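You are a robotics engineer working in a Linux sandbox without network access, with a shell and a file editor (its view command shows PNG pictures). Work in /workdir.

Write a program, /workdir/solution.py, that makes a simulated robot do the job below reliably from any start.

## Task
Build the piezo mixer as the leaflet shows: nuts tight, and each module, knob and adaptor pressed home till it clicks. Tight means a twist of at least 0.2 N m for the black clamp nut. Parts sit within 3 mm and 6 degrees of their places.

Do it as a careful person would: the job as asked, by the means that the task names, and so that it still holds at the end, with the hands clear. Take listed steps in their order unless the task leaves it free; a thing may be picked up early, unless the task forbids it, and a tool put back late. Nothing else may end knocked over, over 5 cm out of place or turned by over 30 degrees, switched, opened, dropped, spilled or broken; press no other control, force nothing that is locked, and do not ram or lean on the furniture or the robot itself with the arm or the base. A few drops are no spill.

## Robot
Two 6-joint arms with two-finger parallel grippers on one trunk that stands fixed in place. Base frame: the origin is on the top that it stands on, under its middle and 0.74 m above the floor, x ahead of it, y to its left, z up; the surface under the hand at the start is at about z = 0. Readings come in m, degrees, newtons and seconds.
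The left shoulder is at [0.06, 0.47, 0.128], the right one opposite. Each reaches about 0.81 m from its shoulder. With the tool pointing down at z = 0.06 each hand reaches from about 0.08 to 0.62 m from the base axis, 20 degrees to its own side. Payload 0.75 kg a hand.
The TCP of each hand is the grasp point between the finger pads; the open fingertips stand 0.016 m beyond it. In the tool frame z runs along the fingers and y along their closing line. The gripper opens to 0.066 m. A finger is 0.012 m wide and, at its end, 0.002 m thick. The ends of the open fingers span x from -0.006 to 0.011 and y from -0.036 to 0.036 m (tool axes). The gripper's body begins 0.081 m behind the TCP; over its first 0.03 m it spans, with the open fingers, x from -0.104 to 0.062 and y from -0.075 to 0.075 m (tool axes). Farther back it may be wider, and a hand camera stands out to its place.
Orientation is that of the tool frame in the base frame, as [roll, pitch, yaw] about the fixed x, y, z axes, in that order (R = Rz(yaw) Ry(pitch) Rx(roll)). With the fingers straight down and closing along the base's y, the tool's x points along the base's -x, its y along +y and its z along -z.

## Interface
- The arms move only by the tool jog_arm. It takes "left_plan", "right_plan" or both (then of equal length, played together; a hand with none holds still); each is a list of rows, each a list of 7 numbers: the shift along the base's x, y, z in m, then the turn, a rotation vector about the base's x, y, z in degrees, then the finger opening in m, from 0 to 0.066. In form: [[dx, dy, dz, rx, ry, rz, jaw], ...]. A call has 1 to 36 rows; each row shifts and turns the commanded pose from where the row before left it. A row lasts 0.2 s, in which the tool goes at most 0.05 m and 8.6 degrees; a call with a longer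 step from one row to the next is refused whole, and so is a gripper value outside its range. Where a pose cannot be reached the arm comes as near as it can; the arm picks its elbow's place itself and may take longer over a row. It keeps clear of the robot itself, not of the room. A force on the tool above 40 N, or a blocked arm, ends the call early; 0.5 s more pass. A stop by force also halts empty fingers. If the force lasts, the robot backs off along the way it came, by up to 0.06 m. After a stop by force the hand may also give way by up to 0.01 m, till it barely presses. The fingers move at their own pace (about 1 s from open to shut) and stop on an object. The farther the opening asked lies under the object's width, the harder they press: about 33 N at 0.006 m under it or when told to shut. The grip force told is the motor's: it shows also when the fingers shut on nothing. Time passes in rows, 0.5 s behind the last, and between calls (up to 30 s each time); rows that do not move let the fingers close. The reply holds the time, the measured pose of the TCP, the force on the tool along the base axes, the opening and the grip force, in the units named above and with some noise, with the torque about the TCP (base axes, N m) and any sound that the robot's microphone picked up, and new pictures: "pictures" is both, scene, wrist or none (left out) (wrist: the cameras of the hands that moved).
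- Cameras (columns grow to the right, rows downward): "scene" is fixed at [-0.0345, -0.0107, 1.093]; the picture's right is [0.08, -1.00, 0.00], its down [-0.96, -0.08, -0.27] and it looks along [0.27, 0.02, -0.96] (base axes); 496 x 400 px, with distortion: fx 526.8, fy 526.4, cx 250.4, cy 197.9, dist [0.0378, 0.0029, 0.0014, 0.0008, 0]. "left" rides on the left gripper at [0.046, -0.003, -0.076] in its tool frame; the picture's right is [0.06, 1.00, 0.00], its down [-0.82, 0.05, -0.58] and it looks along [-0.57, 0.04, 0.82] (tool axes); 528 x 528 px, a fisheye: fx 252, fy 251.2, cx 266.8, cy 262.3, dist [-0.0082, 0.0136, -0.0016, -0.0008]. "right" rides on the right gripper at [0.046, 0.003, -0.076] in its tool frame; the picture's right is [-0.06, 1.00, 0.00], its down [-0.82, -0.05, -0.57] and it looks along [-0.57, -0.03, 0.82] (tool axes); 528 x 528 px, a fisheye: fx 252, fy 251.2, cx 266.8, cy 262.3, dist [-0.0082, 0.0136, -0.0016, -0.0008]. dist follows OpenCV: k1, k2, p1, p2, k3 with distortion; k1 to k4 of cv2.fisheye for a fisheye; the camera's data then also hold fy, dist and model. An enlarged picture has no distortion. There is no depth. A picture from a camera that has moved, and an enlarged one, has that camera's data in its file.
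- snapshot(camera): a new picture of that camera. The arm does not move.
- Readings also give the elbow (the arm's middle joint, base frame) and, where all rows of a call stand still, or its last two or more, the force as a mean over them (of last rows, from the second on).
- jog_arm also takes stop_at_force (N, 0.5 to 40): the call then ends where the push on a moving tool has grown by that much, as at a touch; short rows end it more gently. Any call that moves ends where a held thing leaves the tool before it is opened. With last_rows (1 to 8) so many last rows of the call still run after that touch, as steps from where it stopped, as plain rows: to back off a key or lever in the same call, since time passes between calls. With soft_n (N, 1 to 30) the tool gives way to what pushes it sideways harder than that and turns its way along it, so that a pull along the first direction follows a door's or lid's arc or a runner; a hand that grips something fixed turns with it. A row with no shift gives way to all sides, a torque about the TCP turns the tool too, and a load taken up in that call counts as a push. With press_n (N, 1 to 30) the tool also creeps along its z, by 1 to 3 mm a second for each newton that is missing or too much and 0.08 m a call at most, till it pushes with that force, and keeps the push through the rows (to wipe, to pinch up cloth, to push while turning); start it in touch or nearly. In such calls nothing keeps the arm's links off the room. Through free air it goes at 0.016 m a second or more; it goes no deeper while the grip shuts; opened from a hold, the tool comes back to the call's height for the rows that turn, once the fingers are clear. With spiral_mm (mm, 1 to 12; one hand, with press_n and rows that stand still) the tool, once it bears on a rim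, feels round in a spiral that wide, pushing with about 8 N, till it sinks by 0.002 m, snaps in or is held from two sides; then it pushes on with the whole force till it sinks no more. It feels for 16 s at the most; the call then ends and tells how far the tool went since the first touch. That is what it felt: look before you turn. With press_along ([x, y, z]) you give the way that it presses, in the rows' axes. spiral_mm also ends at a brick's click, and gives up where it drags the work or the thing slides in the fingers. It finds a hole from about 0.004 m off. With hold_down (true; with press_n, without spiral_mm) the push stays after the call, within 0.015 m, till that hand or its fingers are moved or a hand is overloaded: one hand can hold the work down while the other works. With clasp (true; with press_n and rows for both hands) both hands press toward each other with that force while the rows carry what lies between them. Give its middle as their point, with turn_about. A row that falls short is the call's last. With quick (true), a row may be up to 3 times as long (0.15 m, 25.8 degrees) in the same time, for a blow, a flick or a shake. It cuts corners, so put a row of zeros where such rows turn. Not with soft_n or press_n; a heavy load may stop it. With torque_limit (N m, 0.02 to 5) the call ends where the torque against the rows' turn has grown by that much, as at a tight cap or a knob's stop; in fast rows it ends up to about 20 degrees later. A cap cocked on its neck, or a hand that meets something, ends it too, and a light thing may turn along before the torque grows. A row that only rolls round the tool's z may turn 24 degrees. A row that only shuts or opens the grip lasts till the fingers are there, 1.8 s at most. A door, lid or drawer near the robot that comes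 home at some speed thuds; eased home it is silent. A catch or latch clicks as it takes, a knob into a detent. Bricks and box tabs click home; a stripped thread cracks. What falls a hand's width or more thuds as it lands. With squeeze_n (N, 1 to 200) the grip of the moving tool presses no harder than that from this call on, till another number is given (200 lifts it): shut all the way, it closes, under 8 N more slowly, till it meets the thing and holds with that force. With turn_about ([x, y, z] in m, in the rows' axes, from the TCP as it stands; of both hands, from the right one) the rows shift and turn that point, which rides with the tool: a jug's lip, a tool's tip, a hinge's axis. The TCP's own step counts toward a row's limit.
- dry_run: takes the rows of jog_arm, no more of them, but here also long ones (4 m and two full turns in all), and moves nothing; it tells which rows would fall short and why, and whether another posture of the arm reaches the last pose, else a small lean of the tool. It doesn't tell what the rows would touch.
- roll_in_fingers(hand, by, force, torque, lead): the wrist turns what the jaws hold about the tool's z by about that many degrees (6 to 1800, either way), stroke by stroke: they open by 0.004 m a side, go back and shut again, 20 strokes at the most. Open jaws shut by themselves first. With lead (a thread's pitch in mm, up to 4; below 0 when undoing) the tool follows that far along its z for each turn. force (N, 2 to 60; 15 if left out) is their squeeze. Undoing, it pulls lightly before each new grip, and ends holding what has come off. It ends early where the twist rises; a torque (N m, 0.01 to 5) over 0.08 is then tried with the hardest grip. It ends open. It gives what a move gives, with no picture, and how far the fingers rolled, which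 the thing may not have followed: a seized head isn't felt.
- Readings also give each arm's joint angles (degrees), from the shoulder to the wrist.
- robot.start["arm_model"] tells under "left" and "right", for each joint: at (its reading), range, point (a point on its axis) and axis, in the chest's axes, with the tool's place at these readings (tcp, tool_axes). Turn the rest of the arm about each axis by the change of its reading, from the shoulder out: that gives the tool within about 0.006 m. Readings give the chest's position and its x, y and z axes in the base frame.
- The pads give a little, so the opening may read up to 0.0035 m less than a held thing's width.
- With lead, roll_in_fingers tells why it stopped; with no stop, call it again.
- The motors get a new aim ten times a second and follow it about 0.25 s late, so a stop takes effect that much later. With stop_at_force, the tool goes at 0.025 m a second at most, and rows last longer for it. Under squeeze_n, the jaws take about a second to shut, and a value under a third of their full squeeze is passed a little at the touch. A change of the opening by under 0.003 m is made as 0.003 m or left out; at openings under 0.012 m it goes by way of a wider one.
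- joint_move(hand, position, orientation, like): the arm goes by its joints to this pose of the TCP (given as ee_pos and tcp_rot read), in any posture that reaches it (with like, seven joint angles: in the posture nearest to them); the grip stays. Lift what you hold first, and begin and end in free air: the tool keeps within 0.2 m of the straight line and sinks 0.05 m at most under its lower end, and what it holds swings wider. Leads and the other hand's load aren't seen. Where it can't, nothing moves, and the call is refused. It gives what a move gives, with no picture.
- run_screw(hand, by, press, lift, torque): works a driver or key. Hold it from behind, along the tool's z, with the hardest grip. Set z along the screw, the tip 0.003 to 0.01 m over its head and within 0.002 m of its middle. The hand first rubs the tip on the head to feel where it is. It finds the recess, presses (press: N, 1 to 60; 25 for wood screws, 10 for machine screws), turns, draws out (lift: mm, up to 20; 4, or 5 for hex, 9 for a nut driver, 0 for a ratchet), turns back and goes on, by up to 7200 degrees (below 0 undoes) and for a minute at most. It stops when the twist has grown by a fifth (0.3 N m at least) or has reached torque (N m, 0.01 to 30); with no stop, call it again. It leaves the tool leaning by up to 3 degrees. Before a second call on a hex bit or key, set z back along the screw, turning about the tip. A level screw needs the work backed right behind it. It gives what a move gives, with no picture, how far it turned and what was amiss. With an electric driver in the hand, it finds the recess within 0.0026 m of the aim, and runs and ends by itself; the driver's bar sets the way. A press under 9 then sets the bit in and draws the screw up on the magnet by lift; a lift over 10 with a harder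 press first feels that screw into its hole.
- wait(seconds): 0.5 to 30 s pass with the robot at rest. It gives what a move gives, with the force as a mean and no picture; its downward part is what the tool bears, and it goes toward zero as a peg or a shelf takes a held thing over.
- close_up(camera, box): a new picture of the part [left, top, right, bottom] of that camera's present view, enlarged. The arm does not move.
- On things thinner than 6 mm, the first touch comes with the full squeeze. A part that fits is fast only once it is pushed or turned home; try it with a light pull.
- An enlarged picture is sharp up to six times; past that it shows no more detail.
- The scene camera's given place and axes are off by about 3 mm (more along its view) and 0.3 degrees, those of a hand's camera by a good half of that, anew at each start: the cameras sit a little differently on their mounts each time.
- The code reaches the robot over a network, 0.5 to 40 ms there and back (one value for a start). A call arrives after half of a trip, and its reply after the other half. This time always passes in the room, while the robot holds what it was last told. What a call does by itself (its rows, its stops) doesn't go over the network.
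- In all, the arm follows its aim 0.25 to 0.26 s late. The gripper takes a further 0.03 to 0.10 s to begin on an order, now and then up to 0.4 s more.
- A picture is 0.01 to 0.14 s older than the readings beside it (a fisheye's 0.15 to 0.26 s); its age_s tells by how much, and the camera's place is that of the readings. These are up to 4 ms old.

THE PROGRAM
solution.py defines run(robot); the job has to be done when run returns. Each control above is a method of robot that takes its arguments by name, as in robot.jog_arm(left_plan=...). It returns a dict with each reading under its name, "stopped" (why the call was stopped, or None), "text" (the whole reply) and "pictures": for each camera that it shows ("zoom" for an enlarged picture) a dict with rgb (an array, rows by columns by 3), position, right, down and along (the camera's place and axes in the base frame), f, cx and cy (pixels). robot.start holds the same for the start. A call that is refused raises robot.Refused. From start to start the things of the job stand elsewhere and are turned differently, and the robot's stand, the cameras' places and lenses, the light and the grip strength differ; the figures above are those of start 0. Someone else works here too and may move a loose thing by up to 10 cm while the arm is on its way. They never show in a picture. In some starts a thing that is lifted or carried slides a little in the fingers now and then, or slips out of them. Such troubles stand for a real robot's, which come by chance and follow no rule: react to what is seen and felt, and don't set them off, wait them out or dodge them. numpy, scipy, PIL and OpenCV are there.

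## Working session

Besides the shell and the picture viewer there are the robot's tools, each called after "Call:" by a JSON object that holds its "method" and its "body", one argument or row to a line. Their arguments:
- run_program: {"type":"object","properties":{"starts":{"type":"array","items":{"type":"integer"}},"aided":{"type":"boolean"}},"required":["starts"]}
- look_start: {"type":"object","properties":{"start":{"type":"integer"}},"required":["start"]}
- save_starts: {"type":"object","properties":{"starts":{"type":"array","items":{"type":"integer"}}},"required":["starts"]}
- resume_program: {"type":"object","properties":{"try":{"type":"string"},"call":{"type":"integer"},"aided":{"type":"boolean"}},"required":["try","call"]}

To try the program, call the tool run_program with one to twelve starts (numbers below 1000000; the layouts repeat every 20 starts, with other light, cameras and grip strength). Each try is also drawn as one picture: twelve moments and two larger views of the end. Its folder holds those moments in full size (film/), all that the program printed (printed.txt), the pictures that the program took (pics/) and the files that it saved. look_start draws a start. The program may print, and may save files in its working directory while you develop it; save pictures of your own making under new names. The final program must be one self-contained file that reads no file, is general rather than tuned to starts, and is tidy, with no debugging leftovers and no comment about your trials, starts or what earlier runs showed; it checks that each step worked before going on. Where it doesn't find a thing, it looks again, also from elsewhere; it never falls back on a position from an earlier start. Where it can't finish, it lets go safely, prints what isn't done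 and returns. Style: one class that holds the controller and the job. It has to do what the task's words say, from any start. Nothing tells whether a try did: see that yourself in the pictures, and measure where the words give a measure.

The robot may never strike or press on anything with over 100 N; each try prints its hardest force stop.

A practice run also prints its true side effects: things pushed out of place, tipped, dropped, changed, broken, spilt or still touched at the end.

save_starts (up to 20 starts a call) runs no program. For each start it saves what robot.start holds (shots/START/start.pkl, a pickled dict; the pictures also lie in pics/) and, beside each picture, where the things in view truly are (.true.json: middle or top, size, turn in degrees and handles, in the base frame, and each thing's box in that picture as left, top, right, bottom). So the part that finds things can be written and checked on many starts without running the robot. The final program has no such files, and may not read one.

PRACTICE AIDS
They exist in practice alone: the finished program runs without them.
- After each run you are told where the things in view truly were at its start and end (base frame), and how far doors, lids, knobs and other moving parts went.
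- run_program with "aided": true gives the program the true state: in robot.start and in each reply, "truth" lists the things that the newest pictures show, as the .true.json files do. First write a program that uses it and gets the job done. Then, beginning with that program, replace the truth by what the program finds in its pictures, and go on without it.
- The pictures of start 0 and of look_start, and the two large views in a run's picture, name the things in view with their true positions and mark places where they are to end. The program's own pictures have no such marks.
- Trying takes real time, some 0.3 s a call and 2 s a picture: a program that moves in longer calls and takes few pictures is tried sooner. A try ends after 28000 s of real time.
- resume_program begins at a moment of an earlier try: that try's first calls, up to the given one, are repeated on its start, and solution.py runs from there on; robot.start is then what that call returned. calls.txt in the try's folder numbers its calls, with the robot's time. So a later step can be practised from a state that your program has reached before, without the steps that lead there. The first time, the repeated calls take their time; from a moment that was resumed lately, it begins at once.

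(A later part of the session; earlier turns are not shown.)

Call:
{"method": "run_program", "body": {
  "starts": [313,314,332,338,341,343,346,350],
  "aided": true
}}

```text
start 313: the program ran to its end; ended at 3486 s after 1801 calls; force stops 0; side effects: mx jack2 is still touched; picture: runs/045_start313/film.png
truly, at the start (base frame, m): locking bar middle [0.448, -0.04, 0.021], turned -90.0 degrees; red module middle [0.374, 0.305, 0.023], turned 65.0 degrees; yellow module middle [0.414, -0.244, 0.025], turned -153.0 degrees; green module middle [0.465, 0.226, 0.025], turned 76.0 degrees; blue module middle [0.489, -0.363, 0.021], turned -29.0 degrees; white module middle [0.37, 0.13, 0.032], turned -86.0 degrees; red gain knob middle [0.181, 0.259, 0.018], turned -62.0 degrees; yellow gain knob middle [0.302, 0.235, 0.018], turned -125.0 degrees; green gain knob middle [0.298, -0.4, 0.009], turned -175.0 degrees; blue gain knob middle [0.295, 0.128, 0.018], turned -97.0 degrees; white master knob middle [0.211, -0.331, 0.018], turned 50.0 degrees; gold jack adaptor middle [0.199, 0.026, 0.041], turned -88.0 degrees; gold jack adaptor middle [0.199, -0.018, 0.041], turned -89.0 degrees; gold jack adaptor middle [0.199, -0.062, 0.041], turned -91.0 degrees; gold jack adaptor middle [0.199, -0.106, 0.041], turned -91.0 degrees; black clamp nut middle [0.368, -0.33, 0.016], turned -178.0 degrees
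truly, at the end (base frame, m): locking bar middle [0.379, -0.042, 0.055], turned 89.0 degrees; red module middle [0.345, 0.031, 0.042], turned -91.0 degrees; yellow module middle [0.345, -0.005, 0.042], turned -91.0 degrees; green module middle [0.344, -0.041, 0.042], turned -91.0 degrees; blue module middle [0.344, -0.077, 0.042], turned -91.0 degrees; white module middle [0.343, -0.113, 0.042], turned -91.0 degrees; red gain knob middle [0.32, 0.032, 0.059], turned -14.0 degrees; yellow gain knob middle [0.319, -0.004, 0.059], turned -80.0 degrees; green gain knob middle [0.319, -0.04, 0.059], turned 95.0 degrees; blue gain knob middle [0.318, -0.076, 0.059], turned 123.0 degrees; white master knob middle [0.318, -0.112, 0.059], turned 60.0 degrees; gold jack adaptor middle [0.271, 0.032, 0.052], turned -85.0 degrees; gold jack adaptor middle [0.27, -0.039, 0.052], turned -93.0 degrees; gold jack adaptor middle [0.2, -0.062, 0.093], turned -91.0 degrees; gold jack adaptor middle [0.199, -0.106, 0.041], turned -91.0 degrees; black clamp nut middle [0.378, -0.147, 0.068], turned -134.0 degrees
Trying again: the module is not quite home.
Trying again: the module is not quite home.
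Trying again: the module is not quite home.
Trying again: the module is not quite home.
Trying again: the module is not quite home.
Trying again: the locking bar did not go in.
Trying again: the locking bar did not go in.
Trying again: the locking bar is not quite home.
Trying again: the locking bar did not go in.
Trying again: the locking bar did not go in.
Trying again: the locking bar did not go in.
Giving up: CAP
end calls 1801 t 3486 cpu 294 rss 215 left {'adaptor': ['IN 2', 'IN 4']}

start 314: the program ran to its end; ended at 3315 s after 1706 calls; force stops 1, the hardest at 40 N; side effects: none; picture: runs/045_start314/film.png
truly, at the start (base frame, m): locking bar middle [0.448, 0.01, 0.021], turned -90.0 degrees; red module middle [0.372, 0.384, 0.021], turned 152.0 degrees; yellow module middle [0.37, -0.155, 0.032], turned -94.0 degrees; green module middle [0.37, 0.245, 0.032], turned -88.0 degrees; blue module middle [0.371, -0.22, 0.032], turned -90.0 degrees; white module middle [0.37, 0.18, 0.032], turned -86.0 degrees; red gain knob middle [0.133, 0.225, 0.009], turned 91.0 degrees; yellow gain knob middle [0.203, 0.307, 0.018], turned -100.0 degrees; green gain knob middle [0.288, -0.195, 0.018], turned -70.0 degrees; blue gain knob middle [0.241, 0.224, 0.018], turned -49.0 degrees; white master knob middle [0.202, -0.28, 0.018], turned -129.0 degrees; gold jack adaptor middle [0.199, 0.076, 0.041], turned -88.0 degrees; gold jack adaptor middle [0.199, 0.032, 0.041], turned -89.0 degrees; gold jack adaptor middle [0.199, -0.012, 0.041], turned -91.0 degrees; gold jack adaptor middle [0.199, -0.056, 0.041], turned -91.0 degrees; black clamp nut middle [0.414, -0.308, 0.016], turned 87.0 degrees
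truly, at the end (base frame, m): locking bar middle [0.379, 0.011, 0.055], turned -89.0 degrees; red module middle [0.343, 0.083, 0.042], turned -89.0 degrees; yellow module middle [0.343, 0.047, 0.042], turned -89.0 degrees; green module middle [0.344, 0.011, 0.042], turned -89.0 degrees; blue module middle [0.344, -0.025, 0.042], turned -90.0 degrees; white module middle [0.345, -0.061, 0.042], turned -89.0 degrees; red gain knob middle [0.317, 0.083, 0.059], turned -93.0 degrees; yellow gain knob middle [0.318, 0.047, 0.059], turned -66.0 degrees; green gain knob middle [0.318, 0.011, 0.059], turned -57.0 degrees; blue gain knob middle [0.319, -0.025, 0.059], turned 26.0 degrees; white master knob middle [0.319, -0.061, 0.059], turned -164.0 degrees; gold jack adaptor middle [0.268, 0.082, 0.052], turned -87.0 degrees; gold jack adaptor middle [0.269, 0.046, 0.052], turned -77.0 degrees; gold jack adaptor middle [0.269, 0.01, 0.052], turned -97.0 degrees; gold jack adaptor middle [0.27, -0.026, 0.052], turned -100.0 degrees; black clamp nut middle [0.381, -0.094, 0.068], turned 142.0 degrees
Trying again: the module is not quite home.
Trying again: the module is not quite home.
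Trying again: the right hand stopped: stopped in row 3 (right hand): the force on the tool passed its limit at 40 N (the readings are from after the s
Trying again: the module is not quite home.
Trying again: the locking bar did not go in.
Trying again: the locking bar is not quite home.
Trying again: the locking bar did not go in.
Trying again: the locking bar did not go in.
Trying again: the locking bar did not go in.
end calls 1706 t 3315 cpu 256 rss 215 left {}

start 332: the program ran to its end; ended at 2317 s after 1136 calls; force stops 5, the hardest at 40 N; side effects: none; picture: runs/045_start332/film.png
truly, at the start (base frame, m): locking bar middle [0.448, -0.04, 0.021], turned -90.0 degrees; red module middle [0.416, 0.34, 0.016], turned -149.0 degrees; yellow module middle [0.371, -0.205, 0.032], turned -94.0 degrees; green module middle [0.37, 0.195, 0.032], turned -88.0 degrees; blue module middle [0.396, -0.403, 0.016], turned -92.0 degrees; white module middle [0.37, 0.13, 0.032], turned -86.0 degrees; red gain knob middle [0.25, 0.119, 0.018], turned -176.0 degrees; yellow gain knob middle [0.175, 0.247, 0.018], turned -125.0 degrees; green gain knob middle [0.24, -0.291, 0.018], turned -120.0 degrees; blue gain knob middle [0.314, 0.364, 0.009], turned -179.0 degrees; white master knob middle [0.332, -0.322, 0.018], turned 4.0 degrees; gold jack adaptor middle [0.199, 0.026, 0.041], turned -88.0 degrees; gold jack adaptor middle [0.199, -0.018, 0.041], turned -89.0 degrees; gold jack adaptor middle [0.199, -0.062, 0.041], turned -91.0 degrees; gold jack adaptor middle [0.199, -0.106, 0.041], turned -91.0 degrees; black clamp nut middle [0.405, -0.303, 0.016], turned 25.0 degrees
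truly, at the end (base frame, m): locking bar middle [0.416, -0.037, 0.015], turned 91.0 degrees; red module middle [0.342, 0.034, 0.042], turned -89.0 degrees; yellow module middle [0.343, -0.002, 0.042], turned -89.0 degrees; green module middle [0.343, -0.038, 0.042], turned -89.0 degrees; blue module middle [0.344, -0.074, 0.042], turned -89.0 degrees; white module middle [0.344, -0.11, 0.042], turned -89.0 degrees; red gain knob middle [0.25, 0.119, 0.018], turned -176.0 degrees; yellow gain knob middle [0.175, 0.247, 0.018], turned -125.0 degrees; green gain knob middle [0.24, -0.291, 0.018], turned -120.0 degrees; blue gain knob middle [0.314, 0.364, 0.009], turned -179.0 degrees; white master knob middle [0.332, -0.322, 0.018], turned 4.0 degrees; gold jack adaptor middle [0.199, 0.026, 0.041], turned -88.0 degrees; gold jack adaptor middle [0.199, -0.018, 0.041], turned -89.0 degrees; gold jack adaptor middle [0.199, -0.062, 0.041], turned -91.0 degrees; gold jack adaptor middle [0.199, -0.106, 0.041], turned -91.0 degrees; black clamp nut middle [0.405, -0.303, 0.016], turned 25.0 degrees
Trying again: the right hand stopped: stopped in row 3 (right hand): the force on the tool passed its limit at 40 N (the readings are from after the s
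Trying again: the right hand stopped: stopped in row 3 (right hand): the force on the tool passed its limit at 40 N (the readings are from after the s
Trying again: the right hand stopped: stopped in row 3 (right hand): the force on the tool passed its limit at 40 N (the readings are from after the s
Trying again: the right hand stopped: stopped in row 3 (right hand): the force on the tool passed its limit at 40 N (the readings are from after the s
Trying again: the left hand stopped: stopped in row 3 (left hand): the force on the tool passed its limit at 40 N (the readings are from after the sto
Trying again: the module is not quite home.
Trying again: the locking bar did not go in.
Trying again: the locking bar is not quite home.
Trying again: the fingers did not close well on the locking bar.
Trying again: the fingers did not close well on the locking bar.
Trying again: the fingers did not close well on the locking bar.
Trying again: the fingers did not close well on the locking bar.
end calls 1136 t 2317 cpu 213 rss 165 left {'locking bar': ['only'], 'clamp nut': ['left', 'right'], 'knob': ['red', 'yellow', 'green', 'blue', 'white'], 'adaptor': ['IN 1', 'IN 2', 'IN 3', 'IN 4']}

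start 338: the program ran to its end; ended at 3574 s after 1801 calls; force stops 0; side effects: mx red knob is still touched; mx red knob does not stay where it was left; picture: runs/045_start338/film.png
truly, at the start (base frame, m): locking bar middle [0.448, -0.04, 0.021], turned -90.0 degrees; red module middle [0.438, 0.327, 0.018], turned 108.0 degrees; yellow module middle [0.383, -0.392, 0.023], turned -130.0 degrees; green module middle [0.362, 0.241, 0.025], turned 83.0 degrees; blue module middle [0.371, -0.27, 0.032], turned -90.0 degrees; white module middle [0.37, 0.13, 0.032], turned -86.0 degrees; red gain knob middle [0.142, 0.198, 0.009], turned -88.0 degrees; yellow gain knob middle [0.236, 0.234, 0.018], turned 152.0 degrees; green gain knob middle [0.255, -0.291, 0.018], turned 96.0 degrees; blue gain knob middle [0.193, 0.245, 0.018], turned -178.0 degrees; white master knob middle [0.277, -0.418, 0.009], turned -37.0 degrees; gold jack adaptor middle [0.199, 0.026, 0.041], turned -88.0 degrees; gold jack adaptor middle [0.199, -0.018, 0.041], turned -89.0 degrees; gold jack adaptor middle [0.199, -0.062, 0.041], turned -91.0 degrees; gold jack adaptor middle [0.199, -0.106, 0.041], turned -91.0 degrees; black clamp nut middle [0.471, -0.307, 0.016], turned -63.0 degrees
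truly, at the end (base frame, m): locking bar middle [0.385, -0.049, 0.055], turned -91.0 degrees; red module middle [0.351, 0.023, 0.042], turned -91.0 degrees; yellow module middle [0.351, -0.013, 0.042], turned -91.0 degrees; green module middle [0.35, -0.049, 0.042], turned -91.0 degrees; blue module middle [0.349, -0.085, 0.042], turned -91.0 degrees; white module middle [0.348, -0.121, 0.042], turned -91.0 degrees; red gain knob middle [0.326, 0.024, 0.073], turned 67.0 degrees; yellow gain knob middle [0.325, -0.012, 0.059], turned -168.0 degrees; green gain knob middle [0.324, -0.048, 0.059], turned 78.0 degrees; blue gain knob middle [0.324, -0.084, 0.059], turned 142.0 degrees; white master knob middle [0.323, -0.12, 0.059], turned -35.0 degrees; gold jack adaptor middle [0.199, 0.026, 0.041], turned -88.0 degrees; gold jack adaptor middle [0.199, -0.018, 0.041], turned -89.0 degrees; gold jack adaptor middle [0.199, -0.062, 0.041], turned -91.0 degrees; gold jack adaptor middle [0.199, -0.106, 0.041], turned -91.0 degrees; black clamp nut middle [0.387, 0.056, 0.068], turned 54.0 degrees
Trying again: the module is not quite home.
Trying again: the module is not quite home.
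Trying again: the module is not quite home.
Trying again: the module is not quite home.
Trying again: the fingers did not close well on the module.
Trying again: the module is not quite home.
Trying again: the module is not quite home.
Trying again: the module is not quite home.
Trying again: the module is not quite home.
Trying again: the module is not quite home.
Trying again: the module slipped out of the left hand.
Trying again: the locking bar did not go in.
end calls 1801 t 3574 cpu 284 rss 219 left {'knob': ['red'], 'adaptor': ['IN 1', 'IN 2', 'IN 3', 'IN 4']}

start 341: the program ran to its end; ended at 3294 s after 1680 calls; force stops 0; side effects: none; picture: runs/045_start341/film.png
truly, at the start (base frame, m): locking bar middle [0.398, 0.01, 0.021], turned -90.0 degrees; red module middle [0.365, 0.334, 0.025], turned 104.0 degrees; yellow module middle [0.321, -0.155, 0.032], turned -94.0 degrees; green module middle [0.32, 0.245, 0.032], turned -88.0 degrees; blue module middle [0.321, -0.22, 0.032], turned -90.0 degrees; white module middle [0.342, 0.175, 0.025], turned -79.0 degrees; red gain knob middle [0.251, 0.202, 0.018], turned -157.0 degrees; yellow gain knob middle [0.265, 0.287, 0.018], turned 91.0 degrees; green gain knob middle [0.121, -0.194, 0.018], turned -93.0 degrees; blue gain knob middle [0.13, 0.275, 0.018], turned 21.0 degrees; white master knob middle [0.189, -0.202, 0.018], turned 99.0 degrees; gold jack adaptor middle [0.149, 0.076, 0.041], turned -88.0 degrees; gold jack adaptor middle [0.149, 0.032, 0.041], turned -89.0 degrees; gold jack adaptor middle [0.149, -0.012, 0.041], turned -91.0 degrees; gold jack adaptor middle [0.149, -0.056, 0.041], turned -91.0 degrees; black clamp nut middle [0.411, -0.274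, 0.016], turned 110.0 degrees
truly, at the end (base frame, m): locking bar middle [0.331, 0.009, 0.055], turned 90.0 degrees; red module middle [0.296, 0.082, 0.042], turned -90.0 degrees; yellow module middle [0.296, 0.046, 0.042], turned -90.0 degrees; green module middle [0.296, 0.01, 0.042], turned -90.0 degrees; blue module middle [0.295, -0.026, 0.042], turned -90.0 degrees; white module middle [0.295, -0.062, 0.042], turned -90.0 degrees; red gain knob middle [0.27, 0.082, 0.059], turned -118.0 degrees; yellow gain knob middle [0.27, 0.046, 0.059], turned 119.0 degrees; green gain knob middle [0.27, 0.01, 0.059], turned -137.0 degrees; blue gain knob middle [0.27, -0.026, 0.059], turned 8.0 degrees; white master knob middle [0.27, -0.062, 0.059], turned 44.0 degrees; gold jack adaptor middle [0.221, 0.082, 0.052], turned -75.0 degrees; gold jack adaptor middle [0.221, 0.046, 0.052], turned -94.0 degrees; gold jack adaptor middle [0.221, -0.026, 0.052], turned -98.0 degrees; gold jack adaptor middle [0.221, 0.01, 0.052], turned -102.0 degrees; black clamp nut middle [0.33, -0.096, 0.068], turned 141.0 degrees
Trying again: the left hand stopped: out of reach.
Trying again: the module is not quite home.
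Trying again: the module is not quite home.
Trying again: the module is not quite home.
Trying again: the module is not quite home.
Trying again: the module is not quite home.
Trying again: the locking bar did not go in.
Trying again: the locking bar is not quite home.
Trying again: the locking bar did not go in.
Trying again: the locking bar did not go in.
end calls 1680 t 3294 cpu 257 rss 217 left {}

start 343: the program ran to its end; ended at 3221 s after 1612 calls; force stops 0; side effects: none; picture: runs/045_start343/film.png
truly, at the start (base frame, m): locking bar middle [0.498, -0.04, 0.021], turned -90.0 degrees; red module middle [0.461, 0.283, 0.025], turned 43.0 degrees; yellow module middle [0.42, -0.205, 0.032], turned -94.0 degrees; green module middle [0.42, 0.195, 0.032], turned -88.0 degrees; blue module middle [0.491, -0.313, 0.025], turned -67.0 degrees; white module middle [0.42, 0.13, 0.032], turned -86.0 degrees; red gain knob middle [0.298, 0.141, 0.018], turned 58.0 degrees; yellow gain knob middle [0.161, 0.232, 0.009], turned -79.0 degrees; green gain knob middle [0.259, -0.438, 0.009], turned 114.0 degrees; blue gain knob middle [0.274, 0.259, 0.018], turned 125.0 degrees; white master knob middle [0.257, -0.308, 0.018], turned 118.0 degrees; gold jack adaptor middle [0.249, 0.026, 0.041], turned -88.0 degrees; gold jack adaptor middle [0.249, -0.018, 0.041], turned -89.0 degrees; gold jack adaptor middle [0.249, -0.062, 0.041], turned -91.0 degrees; gold jack adaptor middle [0.249, -0.106, 0.041], turned -91.0 degrees; black clamp nut middle [0.51, -0.217, 0.016], turned -16.0 degrees
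truly, at the end (base frame, m): locking bar middle [0.428, -0.043, 0.055], turned -91.0 degrees; red module middle [0.394, 0.03, 0.042], turned -91.0 degrees; yellow module middle [0.393, -0.006, 0.042], turned -91.0 degrees; green module middle [0.392, -0.042, 0.042], turned -91.0 degrees; blue module middle [0.391, -0.078, 0.042], turned -92.0 degrees; white module middle [0.39, -0.114, 0.042], turned -92.0 degrees; red gain knob middle [0.369, 0.031, 0.059], turned 65.0 degrees; yellow gain knob middle [0.368, -0.005, 0.059], turned 133.0 degrees; green gain knob middle [0.367, -0.041, 0.059], turned 108.0 degrees; blue gain knob middle [0.366, -0.077, 0.059], turned 146.0 degrees; white master knob middle [0.365, -0.113, 0.059], turned 75.0 degrees; gold jack adaptor middle [0.32, 0.032, 0.052], turned -78.0 degrees; gold jack adaptor middle [0.319, -0.004, 0.052], turned -81.0 degrees; gold jack adaptor middle [0.317, -0.076, 0.052], turned -92.0 degrees; gold jack adaptor middle [0.318, -0.04, 0.052], turned -97.0 degrees; black clamp nut middle [0.43, 0.063, 0.068], turned -110.0 degrees
Trying again: the module slipped out of the left hand.
Trying again: the locking bar is not quite home.
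Trying again: the locking bar is not quite home.
Trying again: the locking bar did not go in.
Trying again: the locking bar is not quite home.
Trying again: the knob is not where it had been.
end calls 1612 t 3221 cpu 266 rss 213 left {}

start 346: the program ran to its end; ended at 2595 s after 1204 calls; force stops 0; side effects: none; picture: runs/045_start346/film.png
truly, at the start (base frame, m): locking bar middle [0.498, 0.01, 0.021], turned -90.0 degrees; red module middle [0.491, 0.307, 0.025], turned -91.0 degrees; yellow module middle [0.434, -0.225, 0.025], turned 171.0 degrees; green module middle [0.443, 0.387, 0.016], turned -58.0 degrees; blue module middle [0.541, -0.316, 0.023], turned 55.0 degrees; white module middle [0.42, 0.18, 0.032], turned -86.0 degrees; red gain knob middle [0.217, 0.22, 0.018], turned 61.0 degrees; yellow gain knob middle [0.25, 0.341, 0.018], turned -91.0 degrees; green gain knob middle [0.4, -0.378, 0.009], turned 14.0 degrees; blue gain knob middle [0.3, 0.256, 0.018], turned 29.0 degrees; white master knob middle [0.275, -0.226, 0.018], turned -79.0 degrees; gold jack adaptor middle [0.249, 0.076, 0.041], turned -88.0 degrees; gold jack adaptor middle [0.249, 0.032, 0.041], turned -89.0 degrees; gold jack adaptor middle [0.249, -0.012, 0.041], turned -91.0 degrees; gold jack adaptor middle [0.249, -0.056, 0.041], turned -91.0 degrees; black clamp nut middle [0.444, -0.34, 0.009], turned -75.0 degrees
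truly, at the end (base frame, m): locking bar middle [0.444, 0.008, 0.053], turned -90.0 degrees; red module middle [0.396, 0.082, 0.042], turned -90.0 degrees; yellow module middle [0.396, 0.046, 0.042], turned -90.0 degrees; green module middle [0.395, 0.01, 0.042], turned -90.0 degrees; blue module middle [0.395, -0.026, 0.042], turned -90.0 degrees; white module middle [0.395, -0.062, 0.042], turned -90.0 degrees; red gain knob middle [0.217, 0.22, 0.018], turned 61.0 degrees; yellow gain knob middle [0.25, 0.341, 0.018], turned -91.0 degrees; green gain knob middle [0.4, -0.378, 0.009], turned 14.0 degrees; blue gain knob middle [0.3, 0.256, 0.018], turned 29.0 degrees; white master knob middle [0.275, -0.226, 0.018], turned -79.0 degrees; gold jack adaptor middle [0.249, 0.076, 0.041], turned -88.0 degrees; gold jack adaptor middle [0.249, 0.032, 0.041], turned -89.0 degrees; gold jack adaptor middle [0.249, -0.012, 0.041], turned -91.0 degrees; gold jack adaptor middle [0.249, -0.056, 0.041], turned -91.0 degrees; black clamp nut middle [0.444, -0.341, 0.009], turned -74.0 degrees
Trying again: the module is not quite home.
Trying again: the fingers did not close well on the locking bar.
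Trying again: the locking bar is not quite home.
Trying again: the locking bar did not go in.
Trying again: the locking bar is not quite home.
Trying again: the fingers met something on their way to the locking bar.
Trying again: the fingers did not close well on the locking bar.
Trying again: the fingers did not close well on the locking bar.
Trying again: the fingers did not close well on the locking bar.
Trying again: the fingers did not close well on the locking bar.
Trying again: the fingers did not close well on the locking bar.
Trying again: the fingers did not close well on the locking bar.
end calls 1204 t 2595 cpu 197 rss 170 left {'locking bar': ['only'], 'clamp nut': ['left', 'right'], 'knob': ['red', 'yellow', 'green', 'blue', 'white'], 'adaptor': ['IN 1', 'IN 2', 'IN 3', 'IN 4']}

start 350: the program ran to its end; ended at 3273 s after 1659 calls; force stops 1, the hardest at 40 N; side effects: none; picture: runs/045_start350/film.png
truly, at the start (base frame, m): locking bar middle [0.398, 0.01, 0.021], turned -90.0 degrees; red module middle [0.312, 0.323, 0.025], turned -143.0 degrees; yellow module middle [0.321, -0.155, 0.032], turned -94.0 degrees; green module middle [0.32, 0.245, 0.032], turned -88.0 degrees; blue module middle [0.322, -0.291, 0.025], turned -13.0 degrees; white module middle [0.32, 0.18, 0.032], turned -86.0 degrees; red gain knob middle [0.148, 0.214, 0.018], turned 74.0 degrees; yellow gain knob middle [0.201, 0.229, 0.018], turned -77.0 degrees; green gain knob middle [0.186, -0.374, 0.009], turned 71.0 degrees; blue gain knob middle [0.05, 0.225, 0.009], turned 110.0 degrees; white master knob middle [0.234, -0.27, 0.018], turned -114.0 degrees; gold jack adaptor middle [0.149, 0.076, 0.041], turned -88.0 degrees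; gold jack adaptor middle [0.149, 0.032, 0.041], turned -89.0 degrees; gold jack adaptor middle [0.149, -0.012, 0.041], turned -91.0 degrees; gold jack adaptor middle [0.149, -0.056, 0.041], turned -91.0 degrees; black clamp nut middle [0.408, -0.325, 0.016], turned 78.0 degrees
truly, at the end (base frame, m): locking bar middle [0.329, 0.012, 0.055], turned -90.0 degrees; red module middle [0.294, 0.083, 0.042], turned -89.0 degrees; yellow module middle [0.294, 0.047, 0.042], turned -90.0 degrees; green module middle [0.294, 0.011, 0.042], turned -89.0 degrees; blue module middle [0.295, -0.025, 0.042], turned -90.0 degrees; white module middle [0.295, -0.061, 0.042], turned -90.0 degrees; red gain knob middle [0.268, 0.082, 0.059], turned 125.0 degrees; yellow gain knob middle [0.269, 0.046, 0.059], turned 57.0 degrees; green gain knob middle [0.269, 0.01, 0.059], turned 13.0 degrees; blue gain knob middle [0.269, -0.026, 0.059], turned -170.0 degrees; white master knob middle [0.269, -0.062, 0.059], turned 176.0 degrees; gold jack adaptor middle [0.219, 0.082, 0.052], turned -76.0 degrees; gold jack adaptor middle [0.22, 0.046, 0.052], turned -94.0 degrees; gold jack adaptor middle [0.22, -0.026, 0.052], turned -93.0 degrees; gold jack adaptor middle [0.22, 0.01, 0.052], turned -104.0 degrees; black clamp nut middle [0.331, -0.095, 0.068], turned 154.0 degrees
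Trying again: the module is not quite home.
Trying again: the right hand stopped: stopped in row 3 (right hand): the force on the tool passed its limit at 40 N (the readings are from after the s
Trying again: the module is not quite home.
Trying again: the module is not quite home.
Trying again: the locking bar did not go in.
Trying again: the locking bar did not go in.
end calls 1659 t 3273 cpu 249 rss 216 left {}
```

```bash
cd /workdir && ls && wc -l src/*.py
```

```text
__pycache__
build.py
data.py
dbg.py
dev.py
final.py
harness.py
kin.py
m.py
old
pics
runs
shots
solution.py
src
start0
t_data.py
t_fix.py
t_mod.py
t_phys.py
t_push.py
t_run.py
t_slip.py
tmp
  138 src/arm.py
  325 src/ctl.py
  427 src/geo.py
  414 src/job.py
  175 src/parts.py
  314 src/see.py
 1793 total
```

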